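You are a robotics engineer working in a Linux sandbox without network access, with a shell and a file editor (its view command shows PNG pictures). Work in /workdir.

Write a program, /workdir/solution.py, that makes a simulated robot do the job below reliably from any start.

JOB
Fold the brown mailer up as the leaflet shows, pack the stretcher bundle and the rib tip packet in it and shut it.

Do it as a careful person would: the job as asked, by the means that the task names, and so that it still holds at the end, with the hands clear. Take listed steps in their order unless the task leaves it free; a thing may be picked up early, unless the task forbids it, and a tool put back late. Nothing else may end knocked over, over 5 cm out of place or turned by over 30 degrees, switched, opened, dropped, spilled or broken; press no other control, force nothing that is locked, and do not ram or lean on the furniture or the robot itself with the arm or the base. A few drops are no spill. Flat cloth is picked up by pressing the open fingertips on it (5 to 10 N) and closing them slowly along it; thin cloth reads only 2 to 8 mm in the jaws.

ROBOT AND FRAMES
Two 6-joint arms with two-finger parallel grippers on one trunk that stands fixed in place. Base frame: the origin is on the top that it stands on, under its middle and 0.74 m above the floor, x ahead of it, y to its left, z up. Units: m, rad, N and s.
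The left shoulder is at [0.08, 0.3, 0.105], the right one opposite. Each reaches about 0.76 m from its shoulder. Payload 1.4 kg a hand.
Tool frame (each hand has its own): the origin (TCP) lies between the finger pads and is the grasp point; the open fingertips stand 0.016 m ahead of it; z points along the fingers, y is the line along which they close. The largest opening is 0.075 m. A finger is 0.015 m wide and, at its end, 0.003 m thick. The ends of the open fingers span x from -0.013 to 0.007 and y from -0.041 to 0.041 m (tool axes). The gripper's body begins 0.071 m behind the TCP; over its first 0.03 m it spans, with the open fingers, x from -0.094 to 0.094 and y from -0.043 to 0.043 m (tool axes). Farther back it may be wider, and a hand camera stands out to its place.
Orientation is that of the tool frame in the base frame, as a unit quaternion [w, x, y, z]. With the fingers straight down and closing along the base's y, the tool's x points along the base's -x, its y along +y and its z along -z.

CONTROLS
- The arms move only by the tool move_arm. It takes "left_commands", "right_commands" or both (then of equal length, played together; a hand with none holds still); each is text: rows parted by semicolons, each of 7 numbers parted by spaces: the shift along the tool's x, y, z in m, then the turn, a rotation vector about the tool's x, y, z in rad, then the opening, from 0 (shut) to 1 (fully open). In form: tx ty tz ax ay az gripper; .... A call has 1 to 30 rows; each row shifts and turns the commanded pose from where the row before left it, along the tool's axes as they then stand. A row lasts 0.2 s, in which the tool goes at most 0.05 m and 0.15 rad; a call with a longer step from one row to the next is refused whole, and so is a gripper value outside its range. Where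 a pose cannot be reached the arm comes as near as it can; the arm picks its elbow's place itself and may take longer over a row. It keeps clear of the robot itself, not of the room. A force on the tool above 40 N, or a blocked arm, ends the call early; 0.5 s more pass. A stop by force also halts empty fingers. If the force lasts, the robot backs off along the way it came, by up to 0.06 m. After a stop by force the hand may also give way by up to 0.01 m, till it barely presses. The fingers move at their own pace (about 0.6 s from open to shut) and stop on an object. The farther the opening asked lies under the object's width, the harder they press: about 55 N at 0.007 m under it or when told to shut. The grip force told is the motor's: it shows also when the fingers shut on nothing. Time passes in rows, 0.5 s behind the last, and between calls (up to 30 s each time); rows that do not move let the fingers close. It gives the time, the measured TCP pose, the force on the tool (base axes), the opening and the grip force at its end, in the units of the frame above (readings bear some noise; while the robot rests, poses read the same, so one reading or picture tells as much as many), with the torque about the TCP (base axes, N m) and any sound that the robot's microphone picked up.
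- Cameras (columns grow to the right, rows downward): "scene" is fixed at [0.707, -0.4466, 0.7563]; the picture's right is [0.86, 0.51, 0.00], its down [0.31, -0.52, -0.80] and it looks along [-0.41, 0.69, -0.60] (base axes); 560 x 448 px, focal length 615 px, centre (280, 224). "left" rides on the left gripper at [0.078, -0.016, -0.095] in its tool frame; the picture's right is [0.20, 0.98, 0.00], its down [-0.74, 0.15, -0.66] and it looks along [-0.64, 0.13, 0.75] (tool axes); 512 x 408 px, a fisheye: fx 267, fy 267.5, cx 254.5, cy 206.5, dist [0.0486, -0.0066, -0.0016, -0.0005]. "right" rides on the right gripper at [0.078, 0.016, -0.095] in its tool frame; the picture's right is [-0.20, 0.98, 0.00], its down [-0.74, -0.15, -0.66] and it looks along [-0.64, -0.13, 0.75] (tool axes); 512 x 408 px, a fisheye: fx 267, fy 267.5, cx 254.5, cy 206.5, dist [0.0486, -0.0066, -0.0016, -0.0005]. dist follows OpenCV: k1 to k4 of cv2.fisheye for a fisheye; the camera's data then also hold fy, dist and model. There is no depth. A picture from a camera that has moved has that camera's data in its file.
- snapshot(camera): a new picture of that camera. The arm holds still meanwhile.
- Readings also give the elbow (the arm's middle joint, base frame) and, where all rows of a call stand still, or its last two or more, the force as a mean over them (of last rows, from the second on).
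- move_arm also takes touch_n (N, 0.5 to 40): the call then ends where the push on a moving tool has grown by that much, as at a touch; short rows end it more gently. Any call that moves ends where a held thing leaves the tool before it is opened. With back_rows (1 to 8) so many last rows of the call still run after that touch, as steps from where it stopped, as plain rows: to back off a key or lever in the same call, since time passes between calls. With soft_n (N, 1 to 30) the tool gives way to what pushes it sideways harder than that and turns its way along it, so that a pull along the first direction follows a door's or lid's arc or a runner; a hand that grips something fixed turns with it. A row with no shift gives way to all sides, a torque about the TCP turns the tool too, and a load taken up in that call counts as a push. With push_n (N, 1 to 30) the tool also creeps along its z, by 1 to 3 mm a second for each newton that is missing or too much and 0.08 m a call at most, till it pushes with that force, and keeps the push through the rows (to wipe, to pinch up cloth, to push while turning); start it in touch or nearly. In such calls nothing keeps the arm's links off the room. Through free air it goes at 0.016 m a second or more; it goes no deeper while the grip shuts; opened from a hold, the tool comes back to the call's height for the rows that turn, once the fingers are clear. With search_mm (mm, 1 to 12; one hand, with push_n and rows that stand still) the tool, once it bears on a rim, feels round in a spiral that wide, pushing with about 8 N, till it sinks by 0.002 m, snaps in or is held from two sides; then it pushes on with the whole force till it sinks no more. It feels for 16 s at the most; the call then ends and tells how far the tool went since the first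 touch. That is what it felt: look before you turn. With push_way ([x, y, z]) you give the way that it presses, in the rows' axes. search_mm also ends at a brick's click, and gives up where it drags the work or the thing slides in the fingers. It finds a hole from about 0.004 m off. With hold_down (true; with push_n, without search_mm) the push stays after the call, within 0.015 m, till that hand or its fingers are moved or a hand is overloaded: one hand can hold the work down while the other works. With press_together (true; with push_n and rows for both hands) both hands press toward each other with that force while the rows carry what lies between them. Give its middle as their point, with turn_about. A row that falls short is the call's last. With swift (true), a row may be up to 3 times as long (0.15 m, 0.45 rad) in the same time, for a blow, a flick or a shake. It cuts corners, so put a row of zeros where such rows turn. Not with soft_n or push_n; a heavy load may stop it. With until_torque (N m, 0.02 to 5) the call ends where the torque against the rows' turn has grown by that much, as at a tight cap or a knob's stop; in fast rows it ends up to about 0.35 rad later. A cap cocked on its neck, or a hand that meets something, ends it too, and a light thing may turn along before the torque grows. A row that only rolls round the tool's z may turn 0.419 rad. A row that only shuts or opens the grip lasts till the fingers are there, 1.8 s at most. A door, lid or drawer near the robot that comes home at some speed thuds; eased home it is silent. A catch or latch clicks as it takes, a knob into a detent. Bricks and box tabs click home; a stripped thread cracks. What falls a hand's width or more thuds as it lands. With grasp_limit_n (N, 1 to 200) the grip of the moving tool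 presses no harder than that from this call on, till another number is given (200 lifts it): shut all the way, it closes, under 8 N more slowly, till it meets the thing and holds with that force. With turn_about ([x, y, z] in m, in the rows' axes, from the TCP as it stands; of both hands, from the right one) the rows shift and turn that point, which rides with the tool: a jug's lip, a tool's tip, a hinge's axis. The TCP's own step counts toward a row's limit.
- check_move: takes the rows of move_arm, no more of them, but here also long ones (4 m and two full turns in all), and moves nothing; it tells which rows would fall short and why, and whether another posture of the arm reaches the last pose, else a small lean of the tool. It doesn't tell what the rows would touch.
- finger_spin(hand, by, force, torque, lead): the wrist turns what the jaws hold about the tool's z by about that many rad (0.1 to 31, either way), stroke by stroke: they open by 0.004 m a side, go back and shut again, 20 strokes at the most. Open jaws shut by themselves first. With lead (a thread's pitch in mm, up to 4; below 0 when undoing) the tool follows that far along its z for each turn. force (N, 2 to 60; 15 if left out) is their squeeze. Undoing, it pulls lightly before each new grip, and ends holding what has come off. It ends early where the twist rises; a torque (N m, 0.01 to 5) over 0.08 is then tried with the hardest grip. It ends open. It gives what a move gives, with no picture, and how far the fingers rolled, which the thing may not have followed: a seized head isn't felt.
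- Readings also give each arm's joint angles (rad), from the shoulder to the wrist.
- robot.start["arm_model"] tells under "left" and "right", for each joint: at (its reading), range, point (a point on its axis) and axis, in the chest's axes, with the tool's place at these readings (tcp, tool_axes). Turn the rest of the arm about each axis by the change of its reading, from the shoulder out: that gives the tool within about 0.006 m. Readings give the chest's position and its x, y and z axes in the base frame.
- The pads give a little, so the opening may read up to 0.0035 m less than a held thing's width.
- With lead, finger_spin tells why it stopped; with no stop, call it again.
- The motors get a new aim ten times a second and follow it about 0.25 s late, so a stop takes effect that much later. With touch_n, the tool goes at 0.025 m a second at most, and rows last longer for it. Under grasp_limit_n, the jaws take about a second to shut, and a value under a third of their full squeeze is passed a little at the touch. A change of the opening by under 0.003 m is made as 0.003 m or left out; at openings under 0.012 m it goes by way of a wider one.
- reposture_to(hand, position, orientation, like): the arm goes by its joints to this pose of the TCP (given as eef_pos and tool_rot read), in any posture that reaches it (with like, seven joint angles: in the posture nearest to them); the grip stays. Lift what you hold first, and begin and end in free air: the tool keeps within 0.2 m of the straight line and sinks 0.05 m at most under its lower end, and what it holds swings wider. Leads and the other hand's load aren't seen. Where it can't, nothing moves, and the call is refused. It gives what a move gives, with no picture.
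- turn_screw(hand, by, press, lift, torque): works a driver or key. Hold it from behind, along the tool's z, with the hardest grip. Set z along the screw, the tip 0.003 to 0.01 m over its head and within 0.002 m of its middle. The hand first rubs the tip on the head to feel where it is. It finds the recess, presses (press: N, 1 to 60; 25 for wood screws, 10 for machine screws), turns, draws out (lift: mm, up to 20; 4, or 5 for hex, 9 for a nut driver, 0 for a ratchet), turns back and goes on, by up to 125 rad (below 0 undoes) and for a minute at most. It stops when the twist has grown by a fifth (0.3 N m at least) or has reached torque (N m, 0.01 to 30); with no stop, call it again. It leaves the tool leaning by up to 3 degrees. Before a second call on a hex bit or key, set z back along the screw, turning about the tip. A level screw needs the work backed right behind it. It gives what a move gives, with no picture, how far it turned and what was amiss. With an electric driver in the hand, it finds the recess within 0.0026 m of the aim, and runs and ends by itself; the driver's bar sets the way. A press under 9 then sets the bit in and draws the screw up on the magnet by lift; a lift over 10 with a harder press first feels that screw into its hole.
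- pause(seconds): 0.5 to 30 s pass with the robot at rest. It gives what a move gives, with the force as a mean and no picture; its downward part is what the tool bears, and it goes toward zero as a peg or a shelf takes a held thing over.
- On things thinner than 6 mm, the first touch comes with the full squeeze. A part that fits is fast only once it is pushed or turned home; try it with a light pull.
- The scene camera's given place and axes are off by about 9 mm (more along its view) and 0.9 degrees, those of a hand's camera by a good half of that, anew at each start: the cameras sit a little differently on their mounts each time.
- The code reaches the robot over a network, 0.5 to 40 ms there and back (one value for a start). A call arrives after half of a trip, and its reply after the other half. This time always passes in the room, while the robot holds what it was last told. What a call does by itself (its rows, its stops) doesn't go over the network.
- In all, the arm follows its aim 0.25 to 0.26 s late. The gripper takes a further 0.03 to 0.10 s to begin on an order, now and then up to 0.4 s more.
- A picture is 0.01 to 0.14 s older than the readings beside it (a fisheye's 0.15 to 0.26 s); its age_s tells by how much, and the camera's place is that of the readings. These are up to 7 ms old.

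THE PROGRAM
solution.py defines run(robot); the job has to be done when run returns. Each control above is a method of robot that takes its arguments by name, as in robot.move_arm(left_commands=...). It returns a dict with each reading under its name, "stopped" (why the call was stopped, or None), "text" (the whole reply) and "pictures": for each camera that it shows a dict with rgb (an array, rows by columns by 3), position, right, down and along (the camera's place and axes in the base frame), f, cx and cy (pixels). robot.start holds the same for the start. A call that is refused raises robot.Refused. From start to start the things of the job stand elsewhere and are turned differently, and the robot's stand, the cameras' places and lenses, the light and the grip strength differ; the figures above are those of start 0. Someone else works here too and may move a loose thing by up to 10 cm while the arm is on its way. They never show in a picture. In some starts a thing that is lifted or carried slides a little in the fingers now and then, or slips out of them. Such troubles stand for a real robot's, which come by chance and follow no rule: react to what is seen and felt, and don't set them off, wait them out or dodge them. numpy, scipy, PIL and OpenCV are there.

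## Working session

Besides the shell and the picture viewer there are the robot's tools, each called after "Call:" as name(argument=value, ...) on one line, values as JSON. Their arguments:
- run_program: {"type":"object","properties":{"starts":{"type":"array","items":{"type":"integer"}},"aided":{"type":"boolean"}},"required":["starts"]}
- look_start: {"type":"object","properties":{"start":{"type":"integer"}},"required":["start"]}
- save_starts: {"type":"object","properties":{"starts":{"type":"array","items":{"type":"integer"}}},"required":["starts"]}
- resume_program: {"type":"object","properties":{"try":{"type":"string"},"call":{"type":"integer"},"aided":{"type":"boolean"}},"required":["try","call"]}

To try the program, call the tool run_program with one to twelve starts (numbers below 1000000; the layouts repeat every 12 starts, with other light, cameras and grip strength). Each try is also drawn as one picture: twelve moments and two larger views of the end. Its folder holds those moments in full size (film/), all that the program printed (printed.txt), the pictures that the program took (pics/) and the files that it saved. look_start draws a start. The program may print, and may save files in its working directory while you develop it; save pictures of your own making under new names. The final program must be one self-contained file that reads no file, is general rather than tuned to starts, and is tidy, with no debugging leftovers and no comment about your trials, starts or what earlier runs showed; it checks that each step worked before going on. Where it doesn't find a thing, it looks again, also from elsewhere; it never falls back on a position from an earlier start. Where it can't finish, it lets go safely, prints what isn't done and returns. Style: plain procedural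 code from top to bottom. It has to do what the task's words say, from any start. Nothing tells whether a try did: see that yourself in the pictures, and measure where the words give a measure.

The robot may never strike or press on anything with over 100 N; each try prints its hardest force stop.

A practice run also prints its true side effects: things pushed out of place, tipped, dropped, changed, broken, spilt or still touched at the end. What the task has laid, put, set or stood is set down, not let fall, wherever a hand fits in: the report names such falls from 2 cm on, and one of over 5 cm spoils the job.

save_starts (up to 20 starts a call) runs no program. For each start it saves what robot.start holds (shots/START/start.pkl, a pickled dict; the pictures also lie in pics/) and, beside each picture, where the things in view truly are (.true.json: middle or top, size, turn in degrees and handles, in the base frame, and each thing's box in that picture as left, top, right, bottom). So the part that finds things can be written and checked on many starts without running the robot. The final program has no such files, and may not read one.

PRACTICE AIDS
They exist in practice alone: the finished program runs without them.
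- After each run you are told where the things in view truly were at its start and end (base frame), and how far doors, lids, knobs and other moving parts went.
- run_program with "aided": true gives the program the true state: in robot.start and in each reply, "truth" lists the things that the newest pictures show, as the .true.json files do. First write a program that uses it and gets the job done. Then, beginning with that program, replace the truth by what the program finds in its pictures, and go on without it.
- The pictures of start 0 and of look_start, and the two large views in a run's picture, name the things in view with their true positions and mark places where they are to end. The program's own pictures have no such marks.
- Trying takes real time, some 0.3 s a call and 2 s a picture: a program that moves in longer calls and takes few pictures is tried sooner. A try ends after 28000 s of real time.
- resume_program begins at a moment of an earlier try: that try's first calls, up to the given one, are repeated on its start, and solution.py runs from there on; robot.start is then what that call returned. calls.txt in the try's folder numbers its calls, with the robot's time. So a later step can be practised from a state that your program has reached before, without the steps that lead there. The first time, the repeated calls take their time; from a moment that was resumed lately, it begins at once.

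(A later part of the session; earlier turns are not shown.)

```bash
cd /workdir && awk '/== 8 /,0' runs/091_start97/log.txt | cut -c1-210 | head -60; cat dev/c1.py
```

```text
284 == 8 the first good done t=647 box 226,-28,0 th 32 |fw=90? bw=89? Lfe=90? Lbe=90? Low=90? Lwt=81? Liw=98? Rfe=90 Rbe=90 Row=90 Rwt=81 Riw=98
   place [ 10. -30.   0.] -5 -33
   288 R 189/255 m0.01 moved 1 err [0 1 0] -0.0  dq [-0.   0.2  0.1 -0.2 -0.2  0.1]
289 before pinch box 226,-28,0 th 32 | | r tip [ 57 -44  39] err [ 2 -1  7] 2deg w37.6
   292 S 164/209 m0.07 moved 17 err [12  3 -2] -1.0 
   296 S 238/294 m0.07 moved 2 err [12  5  0] -0.9 
stretcher bundle left Hold(pitch=5, along=-0.015, gap=0.015) -1 [ 3.1  6.5 -0. ]
  ! 302 left hand out of reach, approached as far as the arm can row 2 (row 2: the arm would meet the robot's body; short by 0.006 m and 0.0 rad)
  ! 303 left hand out of reach, approached as far as the arm can row 1 (row 1: the arm would meet the robot's body; short by 0.014 m and 0.017 rad)
  ! 304 left hand out of reach, approached as far as the arm can row 1 (row 1: the arm would meet the robot's body; short by 0.021 m and 0.017 rad)
  ! 305 left hand out of reach, approached as far as the arm can row 1 (row 1: the arm would meet the robot's body; short by 0.027 m and 0.017 rad)
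Trouble with the second good: a move ended early: row 1 (row 1: the arm would meet the robot's body; short by 0.027 m and 0.017 rad).
305 FAILED box 250,-20,0 th 11 |fw=90 bw=90 Lfe=90 Lbe=90 Low=90 Lwt=81 Liw=98 Rfe=90? Rbe=90? Row=90? Rwt=81? Riw=98? | l tip [-192  203   29] err [0 0 0] 0deg w52.0 | r tip [-106 -489  113] err [ 1  1 -2] 1de
   311 S 239/294 m0.07 moved 0 err [12  5  0] -1.0 
   place [ 10. -30.   0.] -5 -33
   314 R 199/272 m0.01 moved 7 err [5 4 0] -0.6  dq [-0.2  0.1 -0.1 -0.8  0.1  0.5]
315 before pinch box 250,-20,0 th 11 | | r tip [ 56 -43  38] err [1 0 6] 1deg w37.4
   318 S 173/237 m0.07 moved 18 err [13  4  0] -1.2 
   322 S 242/305 m0.07 moved 1 err [12  5  0] -1.0 
stretcher bundle left Hold(pitch=10, along=0, gap=0.007) -1 [ 0.1  9.9 -0. ]
  ! 327 left hand out of reach, approached as far as the arm can row 5 (row 5: the arm would meet the robot's body; short by 0.005 m and 0.0 rad)
327 down box 253,-24,0 th 11 | | l tip [-183  207   15] err [-3 -7 13] 2deg w35.8
  ! 328 left hand out of reach, approached as far as the arm can row 1 (row 1: the arm would meet the robot's body; short by 0.003 m and 0.017 rad)
  ! 329 left hand out of reach, approached as far as the arm can row 1 (row 1: the arm would meet the robot's body; short by 0.004 m and 0.017 rad)
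   tight route left -36 [[44.0, 8.0, 219.0], [9.0, 96.0, -6.0]]
   332 L 87/126 m0.13 moved 99 err [-24  92   0] -13.6  dq [-0.   0.   0.   0.1 -0.  -0.5]
   333 S NOT FOUND 0/1 m0.85 0/1 m0.85 0/1 m0.96
Trouble with the second good: the mailer is not where it should be.
333 FAILED box 372,117,0 th 32 |fw=90? bw=90? Lfe=90? Lbe=90? Low=90? Lwt=81? Liw=98? Rfe=90? Rbe=90? Row=90? Rwt=81? Riw=98? | l tip [-37 -64  92] err [ -2   3 -12] 2deg w21.6 | r tip [-115 -579  116] err [2 1
   343 S NOT FOUND 0/1 m0.85 0/1 m0.85 0/1 m0.77
   345 L NOT FOUND 0/1 m0.42 0/1 m0.42 0/1 m0.00
   349 R NOT FOUND 0/1 m0.37 0/1 m0.37 0/1 m0.09
   353 L NOT FOUND 0/1 m0.72 0/1 m0.72 10/25 m0.45
   357 R NOT FOUND 98/105 m0.51 86/94 m0.51 6/12 m0.14
Traceback (most recent call last):
  File "solution.py", line 2094, in practice
    D.tag=step[0]; attempt(*step); save('%d %s'%(k,step[0]))
                   ~~~~~~~^^^^^^^
  File "solution.py", line 2015, in attempt
    find_mailer(*names)
    ~~~~~~~~~~~^^^^^^^^
  File "solution.py", line 1988, in find_mailer
    raise Failed('the mailer is nowhere to be seen')
<run_path>.Failed: the mailer is nowhere to be seen

359 FAILED box 372,117,0 th 32 |fw=90? bw=90? Lfe=90? Lbe=90? Low=90? Lwt=81? Liw=98? Rfe=90? Rbe=90? Row=90? Rwt=81? Riw=98? | l tip [-23 448 114] err [ 2 -1 -1] 1deg w74.5 | r tip [-117 -579  112] err [ 1  1 
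import sys; sys.path.insert(0,'/workdir/dev')
from N import *
L=load(sys.argv[1]); ns=[int(a) for a in sys.argv[2:]]
ims=[s['camera']['rgb'] for s in L['shots'] if ns[0]<=s['n']<=ns[1]]
print([(s['n'],s['name']) for s in L['shots'] if ns[0]<=s['n']<=ns[1]])
sheet(ims,3,size=(408,510))
```

```bash
cd /workdir && cat src/10_arm.py
```

```text
"""Fold the mailer, pack the two goods in it and shut it."""
import itertools
import re
from collections import namedtuple
from types import SimpleNamespace

import cv2
import numpy as np
from scipy.optimize import least_squares
from scipy.spatial.distance import cdist
from scipy.spatial.transform import Rotation

rad, deg = np.radians, np.degrees
SIDE = {'left': 1, 'right': -1}
OTHER = {'left': 'right', 'right': 'left'}
X, Y, Z = np.eye(3)
ZERO = np.zeros(3)
G = SimpleNamespace()       # what the program knows about the robot and the room


class Failed(Exception):
    """A step did not work."""


# ---------------------------------------------------------------- geometry

def V(*values):
    return np.array(values, float)


def unit(v):
    return v / (np.linalg.norm(v, axis=-1, keepdims=True) + 1e-12)


def sind(a):
    return np.sin(rad(a))


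def cosd(a):
    return np.cos(rad(a))


def Rx(a):
    c, s = np.cos(a), np.sin(a)
    return np.array([[1, 0, 0], [0, c, -s], [0, s, c]])


def Ry(a):
    c, s = np.cos(a), np.sin(a)
    return np.array([[c, 0, s], [0, 1, 0], [-s, 0, c]])


def Rz(a):
    c, s = np.cos(a), np.sin(a)
    return np.array([[c, -s, 0], [s, c, 0], [0, 0, 1]])


def heading_of(R):
    return deg(np.arctan2(R[1, 0], R[0, 0]))


def turn_of(R):
    return Rotation.from_matrix(R).as_rotvec()


def turned(v):
    return Rotation.from_rotvec(v).as_matrix()


def frame(z, y):
    """Tool axes with the fingers along z, closing as nearly along y as they can."""
    z = unit(z)
    y = unit(y - z * (y @ z))
    return np.column_stack([np.cross(y, z), y, z])


def downward(heading, lean=0, toward=None):
    """Fingers down, the camera's side facing away from `heading`; the tips lean `toward` a heading (degrees)."""
    toward = heading if toward is None else toward
    return turned(rad(lean) * V(sind(toward), -cosd(toward), 0)) @ Rz(rad(heading)) @ Ry(np.pi)


# ---------------------------------------------------------------- the arms

JOINT_LOW = V(-2.583, -1.536, 0.48, -1.536, 0.035, -2.059)
JOINT_HIGH = V(3.019, 2.059, 3.054, 1.536, 3.107, 2.059)
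STIFFNESS = V(80, 80, 80, 10, 11, 10)       # N m / rad
UPPER_ARM, FOREARM, WRIST, HAND = 0.264, V(-0.06, 0, 0.245), 0.074, V(0.044, 0, 0.1663)
TIP = V(0.002, 0, 0.015)                    # the shut fingers' end, in the tool frame


def foot(h):
    return V(0.06, 0.3 * SIDE[h], 0.105)


def links(h, q):
    """Each joint's point and axis, and the tool's pose."""
    s = SIDE[h]
    R1 = Rz(-s * q[0])
    R2 = R1 @ Ry(q[1])
    R3 = R2 @ Ry(q[2])
    R4 = R3 @ Ry(q[3])
    R5 = R4 @ Rx(-s * (q[4] - np.pi / 2))
    R6 = R5 @ Rz(-s * q[5])
    p2 = foot(h) + 0.02 * R1[:, 0]
    p3 = p2 + UPPER_ARM * R2[:, 2]
    p4 = p3 + R3 @ FOREARM
    p5 = p4 + WRIST * R4[:, 2]
    axes = [-s * Z, R2[:, 1], R2[:, 1], R2[:, 1], -s * R4[:, 0], -s * R6[:, 2]]
    return np.array([foot(h), p2, p3, p4, p5, p5]), np.array(axes), p5 + R6 @ HAND, R6


def fk(h, q):
    return links(h, q)[2:]


def ik(h, p, R):
    """The joint angles for a tool pose."""
    s = SIDE[h]
    d = p - R @ HAND - foot(h)
    yaw = np.arctan2(d[1], d[0])
    M = Rz(-yaw) @ R
    pitch = np.arctan2(M[0, 2], M[2, 2]) % (2 * np.pi)
    M = Ry(-pitch) @ M
    side = np.arctan2(-M[1, 2], M[2, 2])
    M = Rx(-side) @ M
    r, z = np.hypot(d[0], d[1]) - 0.02 - WRIST * np.sin(pitch), d[2] - WRIST * np.cos(pitch)
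    fore = np.linalg.norm(FOREARM)
    stretch = (r * r + z * z - UPPER_ARM ** 2 - fore ** 2) / (2 * UPPER_ARM * fore)
    bend = np.arccos(np.clip(stretch, -1, 1))
    q2 = np.arctan2(r, z) - np.arctan2(fore * np.sin(bend), UPPER_ARM + fore * np.cos(bend))
    q3 = bend + np.arctan2(-FOREARM[0], FOREARM[2])
    return V(-s * yaw, q2, q3, pitch - q2 - q3, np.pi / 2 - s * side, -s * np.arctan2(M[1, 0], M[0, 0]))


def balls(h, q):
    """The arm as a set of balls: middle and radius."""
    points, axes, p, R = links(h, q)
    elbow, wrist = points[2], points[3]
    found = [[*(elbow + (wrist - elbow) * t), 0.05] for t in (0, 0.25, 0.5, 0.75)]
    found += [[*wrist, 0.042], [*(points[4] + 0.068 * SIDE[h] * axes[4]), 0.043]]
    for x, z, radius in ((-44, -170, 40), (-44, -125, 36), (-70, -85, 46), (-20, -85, 46), (84, -105, 22),
                         (35, -110, 15), (-25, -45, 32), (-3, -5, 18)):
        found.append([*(p + R @ V(x, 0, z) / 1000), radius / 1000])
    return np.array(found)


def margins(h, q):
    """How much room an arm has, in m: to its joints' limits, the trunk and both arms' feet."""
    body = balls(h, q)[4:]
    posts = np.array([(0, 0, 0.045), (*foot(h)[:2], 0.095), (*foot(OTHER[h])[:2], 0.05)])
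    gaps = np.linalg.norm(body[:, None, :2] - posts[:, :2], axis=-1) - body[:, 3:] - posts[:, 2]
    gaps[0, 1] = 1          # the wrist can't get at its own foot
    return np.r_[(q - JOINT_LOW) / 4, (JOINT_HIGH - q) / 4, gaps.min(0)]


def room(h, aim):
    return margins(h, orders(h, aim)).min()


def gap(a, b):
    """The least distance between two sets of balls."""
    return (cdist(a[:, :3], b[:, :3]) - a[:, 3:] - b[:, 3]).min()


def apart(left, right):
    """The gap between the two arms at their aims."""
    return gap(*(balls(h, ik(h, aim.p, aim.R)) for h, aim in zip(SIDE, (left, right))))


def read_pose(h):
    w, x, y, z = G.reply[h + '_tool_rot']
    return np.array(G.reply[h + '_eef_pos']), Rotation.from_quat([x, y, z, w]).as_matrix()


def read_joints(h):
    return ik(h, *read_pose(h))


def tool(h):
    """Where the tool truly is: the joints' readings are off by G.offset."""
    return fk(h, read_joints(h) + G.offset[h])


def width(h):
    return G.reply[h + '_width']


# A true tool pose, the opening (None: as it is), and the force and torque that the tool is to exert there.
Aim = namedtuple('Aim', 'p R grip force torque', defaults=(None, ZERO, ZERO))


def orders(h, aim):
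    """The joint readings to ask for, such that the soft arm stands at the aim under its load."""
    q = ik(h, aim.p, aim.R)
    points, axes, _, _ = links(h, q)
    load = (axes * (np.cross(aim.p - points, aim.force) + aim.torque)).sum(1)
    return q + load / STIFFNESS - G.offset[h]


def command_for(h, aim):
    """The pose to ask for, given way a little where the arm has no room for the aim."""
    q = orders(h, aim)
    p, R = fk(h, q)

    def errors(q):
        point, axes = fk(h, q)
        return np.r_[point - p, 0.1 * turn_of(axes @ R.T), 10 * np.minimum(0, margins(h, q) - 0.008)]

    return (p, R) if margins(h, q).min() > 0.008 else fk(h, least_squares(errors, q, max_nfev=30).x)


def set_offset(h, offset):
    """Take other joint offsets for an arm that stands in free air."""
    G.offset[h] = offset
    G.aim[h] = Aim(*fk(h, ik(h, *G.command[h]) + offset))


def between(a, b, t):
    def mix(u, v):
        return u + (v - u) * t
    return Aim(mix(a.p, b.p), a.R @ turned(t * turn_of(a.R.T @ b.R)), b.grip,
               mix(a.force, b.force), mix(a.torque, b.torque))


def rows_needed(a, b, step):
    """How many rows take pose a to pose b, at `step` m or 3 * `step` rad a row."""
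    far = max(np.linalg.norm(b[0] - a[0]), np.linalg.norm(turn_of(a[1].T @ b[1])) / 3)
    return max(1, int(np.ceil(far / step)))


def play(tracks, **options):
    """Send each hand's list of aims as rows."""
    plan = []
    now = dict(G.command)
    for number, aims in enumerate(zip(*tracks.values())):
        poses = {h: command_for(h, aim) for h, aim in zip(tracks, aims)}
        n = max(rows_needed(now[h], poses[h], 0.047) for h in tracks)
        plan += [(number, {h: between(Aim(*now[h]), Aim(*poses[h], aim.grip), (i + 1) / n) for h, aim in zip(tracks, aims)})
                 for i in range(n)]
        now.update(poses)
    while plan:
        part, plan, rows = plan[:30], plan[30:], {h: [] for h in tracks}
        for _, row in part:
            for h, aim in row.items():
                p, R = G.command[h]
                G.command[h] = aim.p, aim.R
                G.grip[h] = G.grip[h] if aim.grip is None else aim.grip
                values = [*R.T @ (aim.p - p), *turn_of(R.T @ aim.R), G.grip[h]]
                rows[h].append(' '.join('%.6f' % v for v in values))
        G.reply = G.robot.move_arm(**{h + '_commands': ';'.join(rows[h]) for h in rows}, **options)
        G.heard += str(G.reply.get('heard', ''))
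        stop = G.reply['stopped'] or ''
        trouble = stop or next((str(v) for k, v in G.reply.items() if 'reach' in k), None)
        if trouble:
            found, short = re.search(r'row (\d+)', trouble), re.search(r'short by ([\d.]+) m and ([\d.]+) rad', trouble)
            number, row = part[min(int(found[1]), len(part)) - 1 if found else -1]
            # A stop takes the arms' pressure off: their commands are then their readings.
            slack = [h for h in SIDE if h in tracks or stop and np.linalg.norm(G.reply[h + '_contact_force']) < 2]
            G.command.update({h: read_pose(h) for h in slack})
            if short and float(short[1]) < 0.001:
                G.command.update({h: (row[h].p, G.command[h][1]) for h in tracks})
            push = max(np.linalg.norm(aims[number].force) for aims in tracks.values())
            if short and float(short[1]) < 0.025 and float(short[2]) < 0.2 or stop and push > (3 if 'blocked' in stop else 15):
                number += 1         # near enough, or pressing as it should
            elif 'left the tool' not in stop:
                G.aim.update({h: Aim(*tool(h)) for h in slack})
                raise Failed('a move ended early: %s' % trouble)
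            count = min(len(aims[number:]) for aims in tracks.values())
            play({h: tracks[h][number:] if h in tracks else [G.aim[h]] * max(1, count)
                  for h in slack if count or h not in tracks}, **options)
            break
    for h in tracks:
        G.aim[h] = tracks[h][-1]._replace(grip=None)


def move(step=0.04, options={}, **ways):
    """Take one hand or both along straight lines through their aims (equally many for both)."""
    tracks = {h: [] for h in ways}
    last = dict(G.aim)
    for aims in zip(*ways.values()):
        n = max(rows_needed(last[h], aim, step) for h, aim in zip(ways, aims))
        for h, aim in zip(ways, aims):
            tracks[h] += [between(last[h], aim, (i + 1) / n) for i in range(n)]
            last[h] = aim
    play(tracks, **options)


def go(h, *aims, step=0.04, **options):
    move(step, options, **{h: aims})


def follow(h, aims, enough=None, limit=7.0):
    """Go through aims on the mailer, pushing harder where this soft arm, or the one that holds it, gives way.

    Ends as soon as the tool's pose is `enough`, and tells whether it came so far."""
    held, extra = tool(OTHER[h])[0], ZERO
    for aim in aims:
        go(h, aim._replace(force=aim.force + extra), step=0.01)
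        st('follow %s' % extra.round(1), h)
        p, R = tool(h)
        p = p - (tool(OTHER[h])[0] - held)
        if enough and enough(p, R):
            return True
        points, axes, _, _ = links(h, ik(h, aim.p, aim.R))
        levers = np.cross(axes, aim.p - points)
        extra = extra + 0.8 * np.linalg.solve(levers.T / STIFFNESS @ levers, aim.p - p)
        extra *= limit / max(limit, np.linalg.norm(extra))
    return False


FINGER_BALLS = np.array([(1, 1, 11, 6), (-3, 2, 0, 10), (-10, 4, -17, 16), (-8, 9, -40, 16), (-36, 9, -42, 18),
                         (-8, 11, -62, 16), (-42, 11, -62, 16), (-76, 11, -60, 19)]) / 1000
BODY_BALLS = np.array([(x, y, -86, 23) for x in (-76, -43, -10) for y in (-24, 24)] + [(84, 16, -105, 21), (84, -16, -105, 21),
                      (55, 0, -108, 16), (25, 0, -112, 14), (-44, 0, -125, 34), (-44, 0, -165, 36)]) / 1000


def fine_balls(h, q, opening, load=0.0):
    """The arm as smaller balls; what it holds stands out by `load` on either side."""
    fingers = FINGER_BALLS + opening * V(0, 0.0375, 0, 0)
    held = np.linspace((-load, 0, 0.01, 0.02), (load, 0, 0.01, 0.02), 7 * (load > 0))
    hand, (p, R) = np.vstack([fingers, fingers * [1, -1, 1, 1], BODY_BALLS, held]), fk(h, q)
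    return np.vstack([balls(h, q)[:6], np.column_stack([p + hand[:, :3] @ R.T, hand[:, 3]])])


def clearance(h, q, opening, obstacles, load=0.0):
    """How far an arm is from the table and from some balls."""
    arm = fine_balls(h, q, opening, load)
    return min(gap(arm, obstacles), (arm[:, 2] - arm[:, 3] + (arm[:, 0] - arm[:, 3] > G.edge)).min())


def route(h, aim, load):
    """Joint angles on a way to an aim that stays clear of the mailer, the goods and the other arm.

    A load is carried above the table."""
    start, end, other = (ik(g, a.p, a.R) for g, a in ((h, G.aim[h]), (h, aim), (OTHER[h], G.aim[OTHER[h]])))
    obstacles = np.vstack([things_in_the_way(), balls(OTHER[h], other)])
    opening = G.grip[h] if aim.grip is None else aim.grip

    def free(q):
        p, R = fk(h, q)
        return V(clearance(h, q, opening, obstacles, load), room(h, Aim(p, R)), G.edge - 0.025 - p[0] if load else 1)

    def through(corners):
        corners = [start, *corners, end]
        return [q for a, b in zip(corners, corners[1:]) for q in np.linspace(a, b, 2 + int(np.abs(b - a).max() / 0.05))[1:]]

    # Two corners are drawn by chance, at first ever farther from the straight way and then around the best ones.
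    ends, random, best = (free(start), free(end)), np.random.default_rng(0), (-9, None)
    for number, spread in enumerate((*np.linspace(0, 0.5, 300), *np.linspace(0.15, 0.02, 400))):
        noise = spread * (random.normal(size=6) + random.normal(size=(2, 6)) / 2) * V(0.5, 0.7, 0.7, 1, 0.6, 0.6)
        shares = np.sort(random.uniform(0.1, 0.9, (2, 1)), 0)
        corners = noise + (start + (end - start) * shares if number < 300 else best[1])
        way, worst = through(corners), 9
        for k in random.permutation(len(way)):
            needed = np.minimum(*(spare + 0.05 * np.abs(way[k] - q).max() for spare, q in zip(ends, (start, end))))
            worst = min(worst, (free(way[k]) - np.minimum(needed, 0.025)).min())
            if worst < best[0]:
                break
        best = max(best, (worst, corners), key=lambda found: found[0])
        if best[0] > -0.003:
            break
    if best[0] < -0.011: print('   tight route', h, round(1000 * best[0]), (1000 * np.array(ends)).round().tolist())  # dbg
    return through(best[1])[::-2][::-1]


def swing(h, aim, load=0.0):
    """Go through free air by the joints, which avoids their limits on the way."""
    set_offset(h, G.calibrated[h])
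    play({h: [Aim(*fk(h, q), aim.grip) for q in route(h, aim, load)]})


def set_grip(h, opening, **options):
    play({h: [G.aim[h]._replace(grip=opening)]}, **options)


def shifted(aim, by):
    return aim._replace(p=aim.p + by)


def backed(aim, distance):
    """The aim drawn back along its fingers."""
    return shifted(aim, -distance * aim.R[:, 2])


def anchor(h, aim):
    """Go to an aim in free air in a way that also tells exactly what the arm's command is."""
    p, R = command_for(h, aim)
    x, y, z, w = Rotation.from_matrix(R).as_quat().tolist()
    G.reply = G.robot.reposture_to(hand=h, position=p.tolist(), orientation=[w, x, y, z])
    G.command[h], G.aim[h] = (p, R), aim._replace(grip=None)


def for_hand(h, p, R):
    """Poses are written for the right hand; the left one takes their mirror image."""
    M = np.diag([1.0, -SIDE[h], 1.0])
    return M @ p, M @ R @ M


def out_of_the_way(h, angle):
    """The aim of an arm swung out to its own side by an angle."""
    return Aim(*for_hand(h, V(0.06 + 0.285 * cosd(angle), -0.3 - 0.285 * sind(angle), 0.13), downward(5 - angle)))


def parked(h):
    return out_of_the_way(h, G.parking[h])


def park(h):
    swing(h, parked(h))
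    if np.linalg.norm(G.command[h][0] - read_pose(h)[0]) > 0.007:
        anchor(h, parked(h))
```

```bash
cd /workdir && cat src/70_goods.py
```

```text
# ---------------------------------------------------------------- the goods

# Each good's size and that of its coloured mark (m), its x in the mailer (mm), and the hand's lean as it lays it there.
Good = namedtuple('Good', 'size mark place lean')
GOODS = {'rib tip packet': Good(V(0.07, 0.045, 0.019), V(0.07, 0.018), -19, 13),
         'stretcher bundle': Good(V(0.144, 0.022, 0.018), V(0.058, 0.022), 23, -5)}
BOARD = 0.009


def patches(strength, levels):
    """The outlines of what stands out in a map, for several ideas of how much it has to."""
    for level in levels:
        shown = cv2.morphologyEx(np.uint8(strength > level), cv2.MORPH_CLOSE, np.ones((5, 5)))
        yield from cv2.findContours(shown, cv2.RETR_EXTERNAL, cv2.CHAIN_APPROX_SIMPLE)[0]


def spot_good(name, view, floor=BOARD):
    """A good's pose, from its mark: the packet's red stripe or the bundle's yellow band. None if it does not show."""
    size, mark = GOODS[name][:2]
    top, cell, packet = floor + size[2], 0.0015, 'packet' in name
    rgb, points = from_above(view, top, cell)
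    r, g, b = np.moveaxis(rgb, -1, 0) / (rgb.sum(-1) + 30)
    strength = (r - g) * (r - g > 2 * (g - b)) if packet else (g - b - 0.03) * (r - g > -0.02)
    in_plain_view = (unit(view.p - points)[..., 2] > 0.4) & (points[..., 0] < G.edge + 0.02) & (points[..., 0] > -0.08)
    best = (1, None)
    for contour in patches(strength * in_plain_view, (0.11, 0.135, 0.16, 0.19, 0.23)):
        m = cv2.moments(cv2.convexHull(contour))
        if m['m00'] * cell ** 2 < mark.prod() / 3:
            continue
        spread, axes = np.linalg.eigh(np.array([[m['mu02'], m['mu11']], [m['mu11'], m['mu20']]]) / m['m00'])
        middle = points[0, 0] + cell * V(m['m01'], m['m10'], 0) / m['m00']
        B = Rz(np.arctan2(axes[1, 1], axes[0, 1]))
        flank = 0 if packet else size[2] * (view.p - middle) @ B[:, 1] / (view.p - middle)[2]
        misfit = np.linalg.norm(cell * (np.sqrt(12 * spread[::-1]) + 1) - mark - V(0, abs(flank))) / 0.018

        # Beside the stripe lies a white label, and on both sides of the band the black rods.
        beside = np.array([(x, s * 0.02, 0) if packet else (s * 0.05, x / 8, 0) for s in (1, -1) for x in (-0.025, 0.025)])
        near, own = (sample(view.rgb, project(view, middle + spots[None] @ B.T))[0] for spots in (beside, 0.4 * beside * X))
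        tint = (np.ptp(near, axis=1) / (near.max(1) + 20)).reshape(2, 2).mean(1)
        light = near.sum(1).reshape(2, 2).mean(1) / (own.sum(1).mean() + 1)
        alike = tint.min() < 0.3 and light[tint.argmin()] > 0.95 if packet else light.min() < 0.55 and light.max() < 0.9
        if alike and misfit < best[0] and middle[0] < G.edge - 0.005:
            aside = np.sign(tint[1] - tint[0]) * (size[1] - mark[1]) if packet else -flank
            best = misfit, (middle + aside / 2 * B[:, 1] - size[2] / 2 * Z, B)
    return best[1]


def lookouts():
    """Hands and aims from which the whole table in front of the robot can be searched."""
    return [(h, Aim(*for_hand(h, V(x, y, 0.15), downward(heading, 5)), 1.0))
            for x, y, heading in ((0.26, -0.5, -45), (0.12, -0.53, -90), (0.27, -0.15, 140)) for h in SIDE]


def search_good(name):
    """Find a good with the scene camera, or else with the hands' cameras."""
    seen = spot_good(name, look('scene'))
    for h, aim in lookouts():
        if not seen and clearance(h, ik(h, aim.p, aim.R), 1.0, things_in_the_way()) > 0.01:
            swing(h, aim)
            seen = spot_good(name, look(h)) or spot_good(name, look('scene'))
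            park(h)
    if not seen:
        raise Failed('the %s is nowhere to be seen' % name)
    G.goods[name] = seen


def find_goods():
    """Find the goods, and by them their board."""
    for name in GOODS:
        search_good(name)
    a, b = (pose[0] * [1, 1, 0] for pose in G.goods.values())
    along = unit(b - a)
    G.board = np.array([(*(p + side * np.cross(Z, along) + BOARD / 2 * Z), BOARD / 2)
                        for p in np.linspace(a - 0.035 * along, b + 0.086 * along, 22) for side in np.linspace(-0.05, 0.05, 9)])


# How a hand takes a good: its pitch (degrees), its place along the good and the open fingers' gap on either side (m).
Hold = namedtuple('Hold', 'pitch along gap')


def gripping(pose, hold, grip=None):
    """The aim that holds a good across its width, the fingertips just above its underside."""
    c, B = pose
    R = B @ Ry(rad(180 - hold.pitch))
    return Aim(c + B @ V(hold.along, 0, -0.007) - R @ TIP, R, grip)


def opening_for(name, hold):
    return min(1.0, (GOODS[name].size[1] + 2 * hold.gap) / 0.075)


def plate_room(h, aim):
    """How much more room than the robot asks for the open fingers have beside their arm's base plate."""
    p, R = fk(h, orders(h, aim))
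    fingers = p + np.outer((-1, 1), (0.004 + 0.0375 * aim.grip) * R[:, 1]) - foot(h) * [1, 1, 0] - 0.028 * Z
    return np.linalg.norm(np.maximum(np.abs(fingers) - (0.01, 0.065, 0), 0), axis=1).min() - 0.062


def packed_pose(name, way):
    """The pose in which a good meets the mailer's floor, its length pointing to the left (1) or right (-1)."""
    (size, _, x, lean), (c, B) = GOODS[name], G.box
    point = V(x / 1000, -way * (0.072 - size[0] / 2) / 2, CARD + size[2] / 2 + size[1] / 2 * abs(sind(lean)))
    return c + B @ point, B @ Ry(rad(lean)) @ Rz(rad(90 * way))


def picking(h, pose, hold):
    """The balls that an arm fills on its way down to a good."""
    aim = gripping(pose, hold)
    return np.vstack([fine_balls(h, ik(h, aim.p + height * Z, aim.R), 1.0) for height in (0, 0.04, 0.085)])


def best_grip(name, obstacles):
    """The hand, its hold on a good and the way round to lay it that leave the arm most room."""
    (c, B), found = G.goods[name], []
    places = [(0, 0), (10, 0), (20, 0)]
    if 'bundle' in name:
        places += [(0, -0.03), (12, -0.03), (5, -0.015), (20, 0.015), (25, 0.03)]
    holds = [Hold(*place, gap) for place in places for gap in (0.015, 0.011, 0.007)]
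    for h, turn, hold, way in itertools.product(SIDE, (0, np.pi), holds, (1, -1)):
        pose = c, B @ Rz(turn)
        aims = gripping(pose, hold, opening_for(name, hold)), gripping(packed_pose(name, way), hold)
        spare = [room(h, shifted(aim, height * Z)) for aim in aims for height in (0, 0.085)]
        spare += [3 * gap(picking(h, pose, hold), obstacles) - 0.02, 3 * plate_room(h, aims[0]) - 0.005]
        found.append((min(*spare, 0.05) - abs(hold.along) / 4 - abs(hold.pitch - 12) / 3000 + hold.gap, h, pose, hold, way))
    return max(found, key=lambda f: f[0])[1:]


def packing_place():
    """Where the mailer is in easy reach, and out of the way of the hand that picks up a good."""
    g = OTHER[G.first]
    hands = np.vstack([picking(*best_grip(name, G.board - V(0, 0, 1, 0))[:3]) for name in G.goods])
    return find_place(lid_place(G.first, -15), [(g, holding(g))], avoid=hands)


def hover_over(name):
    """Bring a hand over a good and look, until it is seen right below."""
    h = None
    for _ in range(6):
        before, (h, pose, hold, way) = h, best_grip(name, mailer_balls())
        if before not in (None, h):
            park(before)
        swing(h, shifted(gripping(pose, hold, 1.0), 0.07 * Z))
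        seen = spot_good(name, look(h))
        G.goods[name] = seen or pose
        if not seen:
            park(h)
            search_good(name)
        elif np.linalg.norm(seen[0] - pose[0]) < 0.012 and abs(seen[1][:, 0] @ pose[1][:, 0]) > cosd(10):
            return h, (seen[0], seen[1] @ Rz(np.pi * (seen[1][:, 0] @ pose[1][:, 0] < 0))), hold, way
    raise Failed('no hand could get over the %s' % name)


def is_held(h, name):
    return abs(width(h) - GOODS[name].size[1] + 0.001) < 0.006


def pick_up(h, name, pose, hold):
    """Feel for what the good lies on, grip it just above that and lift it."""
    aim = gripping(pose, hold, opening_for(name, hold))
    set_grip(h, aim.grip)
    go(h, shifted(aim, 0.025 * Z), step=0.02)
    aim = shifted(aim, np.clip(G.aim[h].p - tool(h)[0], -0.006, 0.006) * [1, 1, 0])
    go(h, shifted(aim, -0.009 * Z), step=0.008)
    st('down', h)
    rise = tool(h)[0][2] - aim.p[2]
    if rise < 0.008:
        go(h, shifted(aim, (rise + 0.002) * Z))
        set_grip(h, 0, grasp_limit_n=30)
    if rise >= 0.008 or not is_held(h, name):
        set_grip(h, aim.grip)
    G.carried = h, name, G.aim[h]
    go(h, shifted(G.aim[h], 0.085 * Z), step=0.02)
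    return is_held(h, name)


def lay_in(h, name, hold, way):
    """Carry a good over the mailer, lower it to the floor and let go."""
    aim = gripping(packed_pose(name, way), hold)
    swing(h, backed(aim, 0.1), GOODS[name].size[0] / 2 + abs(hold.along))
    if not is_held(h, name):
        return
    sight(h)
    aim = gripping(packed_pose(name, way), hold)
    go(h, backed(aim, 0.06), step=0.015)
    aim = shifted(aim, (G.aim[h].p - tool(h)[0]) * [1, 1, 0])
    go(h, shifted(aim, -0.003 * Z), step=0.01)
    st('laid', h)
    set_grip(h, (width(h) + 0.008) / 0.075)
    go(h, backed(aim, 0.09), step=0.015)


def is_packed(name):
    (c, B), (p, R), size = G.box, G.goods[name], GOODS[name].size
    reach = np.abs(B.T @ (p - c)) + np.abs(B.T @ R) @ size / 2
    print('reach', reach.round(3), (B.T @ (p - c)).round(3))  # dbg
    return reach[0] < 0.056 and reach[1] < 0.092


def finger_room(name):
    """How much room the other good leaves for the open fingers beside this one, up to what they need."""
    (c, B), reach = G.goods[name], GOODS[name].size[1] / 2 + 0.016
    fingers = np.array([(*(c + side * reach * B[:, 1]), 0.004) for side in (-1, 1)])
    return min([0.004] + [gap(fingers, good_balls(other)) for other in G.goods if other != name])


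def pack_good():
    """Pack one more good: the packet first, unless the bundle lies in the fingers' way."""
    view = look('scene')
    G.goods = {name: spot_good(name, view) or pose for name, pose in G.goods.items()}
    set_down_at(OTHER[G.first], packing_place())
    for _ in range(5):
        name = max(G.goods, key=finger_room)
        h, pose, hold, way = hover_over(name)
        dbg_good(name, h, hold, way, pose)  # dbg
        if name == max(G.goods, key=finger_room) and pick_up(h, name, pose, hold):
            lay_in(h, name, hold, way)
        G.carried = None
        set_grip(h, G.grip[h] or 0.5, grasp_limit_n=200)
        seen = spot_good(name, look(h), CARD)
        G.goods[name] = seen or pose
        park(h)
        if not seen:
            search_good(name)
        observe()
        if is_packed(name):
            del G.goods[name]
            return
    raise Failed('the %s could not be laid in the mailer' % name)
```

```bash
cd /workdir && cat src/50_walls.py src/85_steps.py src/90_run.py
```

```text
# ---------------------------------------------------------------- the front and back walls

def spring(angle):
    """The moment (N m) that bends a long crease to this angle for the first time."""
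    return 0.004 * angle + 0.04 * (angle > 0)


def blend(a, b, t):
    """A pose of the mailer on the way from one to another."""
    return between(Aim(*a), Aim(*b), float(np.clip(t, 0, 1)))[:2]


def points_of(box, outline):
    return box[0] + outline @ box[1].T


def free_space(points):
    """How much more room than they need points of the mailer have beside the board and, if high up, the robot."""
    posts = cdist(points[:, :2], [(0, 0), foot('left')[:2], foot('right')[:2]])
    posts[:, 1:] -= np.interp(points[:, 2:], (0.05, 0.08), (0.009, 0.028))      # the shoulders stand out
    return min(np.interp(cdist(points, G.board[:, :3]).min(), (0, 0.012, 0.02), (-0.03, -0.002, 0)),
               np.min(posts[points[:, 2] > 0.03], initial=1) - 0.056)


def find_place(box, work, sweep=None, ahead=(-2, 0, 1), turns=range(-4, 5), avoid=None):
    """The pose nearest to `box` that has room for the mailer, or the points it will `sweep`, and for some aims on it.

    The mailer also keeps away from the balls in `avoid`."""
    (c, B), outline = G.box, outline_of(G.folds)[::3]

    def worth(change):
        p, R = box[0] + change * [1, 1, 0], Rz(change[2] / 0.12) @ box[1]
        points = sweep((p, R)) if sweep else points_of((p, R), outline)
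        gaps = [free_space(points), 0 if avoid is None else gap(np.insert(points, 3, 0.025, 1), avoid)]
        for h, aim in work:
            aim = Aim(p + R @ B.T @ (aim.p - c), R @ B.T @ aim.R, None, R @ B.T @ aim.force, R @ B.T @ aim.torque)
            gaps += [room(h, aim) - 0.012, gap(fine_balls(h, ik(h, aim.p, aim.R), 0.3), G.board) - 0.006]
        return 10 * min(0, *gaps) - np.linalg.norm(change), (p, R)

    best = worth(ZERO)
    for change in sorted(itertools.product(ahead, range(-10, 11), turns), key=np.linalg.norm):
        if -np.linalg.norm(change) / 100 > best[0]:
            best = max(best, worth(V(*change) / 100), key=lambda found: found[0])
    print('   place', (1000 * (best[1][0] - box[0])).round(), round(heading_of(best[1][1]) - heading_of(box[1])), round(1000 * best[0]))  # dbg
    return best[1]


PRESS_POINTS = np.array([(x, s * y, 3) for s in (-1, 1) for x, y in
                         ((0, 200), (0, 133), (0, 75), (-35, 85), (85, 75), (-85, 75), (-85, 30), (82, 120), (-82, 120),
                          (-170, 65), (-178, 113))]) / 1000


def pressing(point, R, box):
    return Aim(box[0] + box[1] @ point - R @ TIP, R, 0.0)


def drag_holds(target):
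    """For each hand a place to press on the blank and a turn of the tool that leave room all the way to a target."""
    boxes = [blend(G.box, target, t) for t in (0, 0.5, 1)]
    turns = [downward(heading, lean, toward) for heading in range(0, 360, 45)
             for lean, toward in ((0, 0), (20, 0), (20, 70), (20, -70), (15, 140), (15, -140))]
    holds = {h: [] for h in SIDE}
    for point in PRESS_POINTS:
        if max((c + B @ point)[0] for c, B in boxes) < G.edge - 0.025:
            for h in SIDE:
                found = []
                for R in turns:
                    aims = [pressing(point, R, box) for box in boxes]
                    spare = room(h, shifted(aims[0], 0.04 * Z))
                    if spare > 0.03:
                        found.append((min(spare, *(room(h, aim) for aim in aims + [shifted(aims[2], 0.04 * Z)])), point, R, aims))
                holds[h] += [f for f in sorted(found, key=lambda f: -f[0])[:6] if f[0] > 0.03]
    best = (0, None)
    for left in holds['left']:
        for right in holds['right']:
            span = np.linalg.norm(left[1] - right[1])
            worth = min(left[0], right[0], 0.07) + min(span, 0.3) / 5
            if span > 0.18 and worth > best[0] and all(apart(a, b) > 0.035 for a, b in zip(left[3], right[3])):
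                best = worth, {'left': left[1:3], 'right': right[1:3]}
    return best[1]


def drag(holds, target, push=7.0):
    """Press on the flat blank with both hands and slide it to a target, unless it has been moved meanwhile."""
    def press(box, rub, felt):
        """Each hand's hold is set right, along the axes `felt`, by where its fingers have come to rest."""
        aims = {h: pressing(*holds[h], box) for h in SIDE}
        move(0.012, **{h: [aims[h]._replace(force=rub[h] - push * Z)] for h in SIDE})
        lags = {h: aims[h].p - tool(h)[0] for h in SIDE}
        holds.update({h: (point - box[1].T @ lags[h] * felt, R) for h, (point, R) in holds.items()})
        st('press', *SIDE)
        return lags

    for h in SIDE:
        swing(h, shifted(pressing(*holds[h], G.box), 0.04 * Z))
    before = G.box
    if observe() and gap_between(before, G.box)[0] > 0.015:
        return
    G.box = before
    move(0.01, **{h: [shifted(pressing(*holds[h], G.box), -0.003 * Z)] for h in SIDE})
    for _ in range(4):
        if all(lag[2] < 0.0015 for lag in press(G.box, dict.fromkeys(SIDE, ZERO), X + Y + Z).values()):
            break
    rub = {h: 0.6 * push * unit(pressing(*holds[h], target).p - tool(h)[0]) for h in SIDE}
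    for t in (0.3, 0.6, 0.85, 1, 1):
        for h, lag in press(blend(G.box, target, t), rub, Z).items():
            rub[h] = np.clip(rub[h] + 150 * lag * [1, 1, 0], -10, 10)
    aims = {h: pressing(*holds[h], target) for h in SIDE}
    move(0.01, **{h: [aims[h]._replace(force=-push * Z / 2), shifted(aims[h], 0.04 * Z)] for h in SIDE})
    G.box = target


def drag_toward(goal):
    """Slide the blank as far toward a goal as the hands' reach and the board allow."""
    outline = outline_of(G.folds)[::3]
    needed = free_space(points_of(G.box, outline)) - 0.002
    for shift, turn in ((1, 1), (1, 0.6), (0.6, 0.6), (0.6, 0.3), (0.3, 0.3), (0.6, 0), (0.3, 0), (0, 0.3)):
        target = blend(G.box, goal, shift)[0], blend(G.box, goal, turn)[1]
        if all(free_space(points_of(blend(G.box, target, t), outline)) > needed for t in np.linspace(0.1, 1, 10)):
            holds = drag_holds(target)
            if holds:
                return drag(holds, target)
    raise Failed('the hands find no way to slide the blank')


def edge_place():
    """Where the front wall can be pinched, with room for the blank to turn there."""
    def sweep(box):
        return np.vstack([points_of((box[0], Rz(-SIDE[G.first] * rad(turn)) @ box[1]), outline) for turn in range(0, 31, 5)])

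    outline = outline_of(G.folds)[::3]
    return find_place(placed(G.first, G.edge - 0.04, 0.14, np.interp(G.edge, (0.3, 0.43), (-43, -52))), [], sweep, [0], [0])


def drag_to_edge():
    """Slide the blank until a corner of its front wall stands out over the table's edge."""
    goal = edge_place()
    for tries in range(8):
        shift, turn = gap_between(G.box, goal)
        print('drag', round(shift, 3), round(turn, 1))  # dbg
        if shift < 0.012 and turn < 3.5 + tries / 3:
            return
        drag_toward(goal)
        for h in SIDE:
            park(h)
        find_mailer()
    raise Failed('the blank could not be brought to the edge of the table')


def on_front(h, angle, y, lean, grip=None, depth=44, press=0.0, moment=0.0, box=None):
    """The aim that pinches the front wall, standing at `angle`, `depth` mm from its crease."""
    up, inward = V(cosd(angle), 0, sind(angle)), V(-sind(angle), 0, cosd(angle))
    R = frame(sind(lean) * Y - cosd(lean) * up, inward)
    torque = np.cross(-depth / 1000 * up, -press * Z) - moment * Y
    return on_box(h, V(54, y, 1.5) + depth * up, R, grip, -press * Z, torque, box=box)


def check_pinch(h):
    p, R = tool(h)
    shift, turn = gap_between((p, R), G.aim[h])
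    if not 0.001 < width(h) < 0.007:
        raise Failed('the %s hand has no hold of the card' % h)
    if shift > 0.035 or turn > 12:
        raise Failed('the %s hand is held back' % h)


def take(h, pinch, *names, distance=0.07, rise=0.0, tilted=False):
    """Look from close by, then pinch the card; `pinch` gives the aim for what is known of the mailer."""
    swing(h, shifted(backed(pinch(), distance), rise * Z))
    sight(h, *names, tilted=tilted)
    go(h, *[backed(pinch(), distance)] * (3 if rise else 1), pinch(), step=0.018)
    st('before pinch', h)
    set_grip(h, 0)
    check_pinch(h)


def leave(h, distance=0.06):
    """Stop pressing, let go, draw back and park."""
    slack = G.aim[h]._replace(force=ZERO, torque=ZERO)
    go(h, slack, slack, slack._replace(grip=max(0.45, G.grip[h])), grasp_limit_n=200)
    go(h, slack, backed(slack, distance), step=0.025)
    park(h)
    if G.holder == h:
        G.holder = None


def fold_front():
    """Fold the front wall far over and hold it there for a while, so that it then stands upright."""
    h = G.first
    if G.folds['front'] < 60:
        drag_to_edge()

    def pinch():
        aim = on_front(h, G.folds['front'], 60, 38, 0.45)
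        return aim._replace(R=aim.R @ Rz(rad(-4) * SIDE[h]))

    take(h, pinch, distance=0.066, rise=0.1)
    home = find_place(placed(h, min(0.28, G.edge - 0.04), 0.14, 0), [(h, on_front(h, a, 60, 38)) for a in (90, 145)])
    start = G.folds['front']
    go(h, *(on_front(h, a, 60, 38, press=2 + spring(a) / 0.1, moment=spring(a), box=blend(G.box, home, (a - max(40, start)) / 65))
            for a in np.arange(148, start, -5)[::-1]), step=0.02)
    st('fold', h)
    G.box, G.folds['front'] = home, 60
    check_pinch(h)
    G.reply = G.robot.pause(seconds=30)
    st('held', h)
    go(h, *(on_front(h, a, 60, 38, press=(a - 80) / 10, moment=(a - 88) / 100) for a in range(138, 87, -10)), step=0.02)
    G.folds.update({'front': 88, 'left front ear': -14, 'right front ear': -14})
    leave(h)
    observe()


def on_back_ear(h, angle, grip=None, press=0.0, moment=0.0, box=None):
    """The aim that pinches the hand's own back ear, and the wing beside it, with the back wall at `angle`."""
    up, outward = V(-cosd(angle), 0, sind(angle)), V(-sind(angle), 0, -cosd(angle))
    bent = turned(-rad(np.interp(angle, (115, 150), (0, 14))) * up)
    R = bent @ frame(sind(57) * Y - cosd(57) * up, outward)
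    torque = np.cross(0.035 * Y - 0.046 * up, -press * Z) + moment * Y
    return on_box(h, V(-54, -97, 1.5) + 46 * up - 23 * bent @ Y, R, grip, -press * Z, torque, box=box)


def back_way(h):
    return [on_back_ear(h, a, None, 3 + spring(a) / 0.1, spring(a)) for a in range(65, 156, 5)]


def rolled(h, box, angle, pivot):
    """The mailer with a hand's own side lifted, turned about a line `pivot` mm beyond its middle."""
    point, R = for_hand(h, pivot / 1000 * Y, Rx(-rad(angle)))
    return box[0] + box[1] @ (point - R @ point), box[1] @ R


def way_down(h, tipped, home):
    """The tipped mailer's poses on its way down to the table, each with the share of that way.

    Its far side is lifted first, since the table bends the ear and the flap there up into each other's way.
    It keeps its distance from the robot until the lid has risen."""
    lifted = rolled(h, tipped, -8, -120)
    way = [(t, blend(lifted, home, t)) for t in np.linspace(0, 1, 6)]
    return [(t, (p + (t - t ** 3) * max(0, lifted[0][0] - home[0][0]) * X, R)) for t, (p, R) in way]


def back_places(h):
    """Where the blank is tipped, and where its back wall is folded; on the way the lid rises past the robot."""
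    outlines = [outline_of({**G.folds, 'back': 62 * t})[::3] for t, _ in way_down(h, G.box, G.box)]

    def sweep(raised, home):
        way = way_down(h, rolled(h, raised, 22, 141), home)
        return np.vstack([points_of(box, outline) for (_, box), outline in zip(way, outlines)])

    pinch, folding = on_back_ear(h, 0, box=rolled(h, G.box, 22, 141)), [(h, aim) for aim in back_way(h)[::6]]
    tipping = [(h, pinch), (h, backed(pinch, 0.05))]
    usual = placed(h, min(0.29, G.edge - 0.025), 0.125, 8)
    home = find_place(usual, folding, lambda box: points_of(box, outlines[-1]))
    for _ in range(2):
        raised = find_place(placed(h, 0.34, 0.125, 15), tipping, lambda box: sweep(box, home), range(-2, 3))
        home = find_place(usual, folding, lambda box: sweep(raised, box), range(-2, 1 + int((G.edge - usual[0][0] - 0.01) * 100)))
    return raised, home


def fold_back():
    """One hand tips the blank by its front wall, so that the other can pinch the back ear and fold the wall by it."""
    h, g = G.first, OTHER[G.first]

    def handle(box, press=0.0):
        return on_front(g, 88, 0, 25, press=press, box=box)

    take(g, lambda: handle(G.box)._replace(grip=0.5))
    G.holder = g
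    raised, home = back_places(h)
    go(g, *(handle(rolled(h, blend(G.box, raised, t), 25 * t, 141)) for t in np.linspace(0.2, 1, 5)), step=0.015)
    st('raised', g)
    check_pinch(g)
    p, R = rolled(h, raised, 22, 141)
    G.box = p + (tool(g)[0] - G.aim[g].p) * [1, 1, 0], R
    G.folds.update({g + ' outer': 12, g + ' top': 6, g + ' inner': 5})
    observe(tilted=True)
    take(h, lambda: on_back_ear(h, G.folds['back'], 0.5), distance=0.05, tilted=True)
    way = [(t, max(0, G.folds['back']) * (1 - t) + 62 * t, box) for t, box in way_down(h, G.box, home)]
    move(0.012, **{h: [on_back_ear(h, a, None, 2 * t ** 3 + spring(a) / 0.1, spring(a), box) for t, a, box in way],
                   g: [handle(box, 3 * t ** 3) for t, a, box in way]})
    st('down', h, g)
    G.box = home
    G.folds.update({'back': 62, g + ' outer': 0, g + ' top': 0, g + ' inner': 0})
    check_pinch(h)
    leave(g)
    go(h, *back_way(h), step=0.02)
    st('fold', h)
    check_pinch(h)
    go(h, *(on_back_ear(h, a, press=(a - 80) / 10, moment=(a - 85) / 100) for a in range(145, 84, -10)), step=0.02)
    G.folds['back'] = 74
    leave(h)
    observe()


# ---------------------------------------------------------------- the job

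def let_go():
    """Put back what is carried, release the mailer and park both hands."""
    for h in sorted(SIDE, key=lambda h: h == G.holder):
        try:
            G.aim[h] = Aim(*tool(h))
            if G.carried and G.carried[0] == h and is_held(*G.carried[:2]):
                swing(h, shifted(G.carried[2], 0.085 * Z), 0.09)
                go(h, G.carried[2], step=0.015)
                set_grip(h, (width(h) + 0.02) / 0.075)
            if np.linalg.norm(G.aim[h].p - parked(h).p) > 0.03:
                leave(h)
            anchor(h, parked(h))
        except (Failed, G.robot.Refused) as trouble:
            print('The %s hand could not draw back: %s' % (h, trouble))
    G.holder = G.carried = None


def find_mailer(*names):
    """Find the mailer and some of its folds with the scene camera, or else with the hands' cameras."""
    found = observe(*names)
    for (x, heading), h in itertools.product(((0.3, 100), (0.38, 120)), SIDE):
        if not found:
            swing(h, shifted(Aim(*for_hand(h, V(x, -0.3, 0.14), downward(heading, 25)), 1.0), G.box[0] * Y))
            found = locate(h, names, False)
            park(h)
    if not found:
        raise Failed('the mailer is nowhere to be seen')


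def steps():
    """The steps in the leaflet's order: what each is for, its function and argument, and the folds that it moves."""
    h, g = G.first, OTHER[G.first]
    found = [('the front wall', fold_front, (), ['front']), ('the back wall', fold_back, (), ['back'])]
    for k in (h, g):
        found += [('the %s ears' % k, fold_ears, [k], ['back', k + ' front ear', k + ' back ear']),
                  ('the %s flap' % k, lift_flap, [k], [k + ' front ear', k + ' back ear', k + ' outer']),
                  ('the %s side wall' % k, lock_side, [k], ['back', k + ' outer', k + ' top', k + ' inner'])]
    found += [('the %s good' % which, pack_good, (), []) for which in ('first', 'second')]
    found += [('the tuck flap', fold_tuck, [h], ['tuck'])]
    found += [('the %s wing' % k, fold_wing, [k], [k + ' wing']) for k in (g, h)]
    return found + [('the lid', shut_lid, [h], ['lid', 'tuck'])]


def attempt(what, step, arguments, names):
    for left in range(3, -1, -1):
        try:
            return step(*arguments)
        except (Failed, G.robot.Refused) as trouble:
            print('Trouble with %s: %s.' % (what, trouble))
            st('FAILED', *SIDE)
            if not left:
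                raise
        let_go()
        find_mailer(*names)


def run(robot):
    undone = ['the mailer']
    try:
        wake(robot)
        calibrate()
        find_goods()
        undone = [step[0] for step in steps()]
        for step in steps():
            attempt(*step)
            undone.pop(0)
        print('The mailer is folded, packed and shut.')
    except Exception as trouble:
        print('Stopped, since %s. Not done: %s.' % (trouble, ', '.join(undone)))
        let_go()
```

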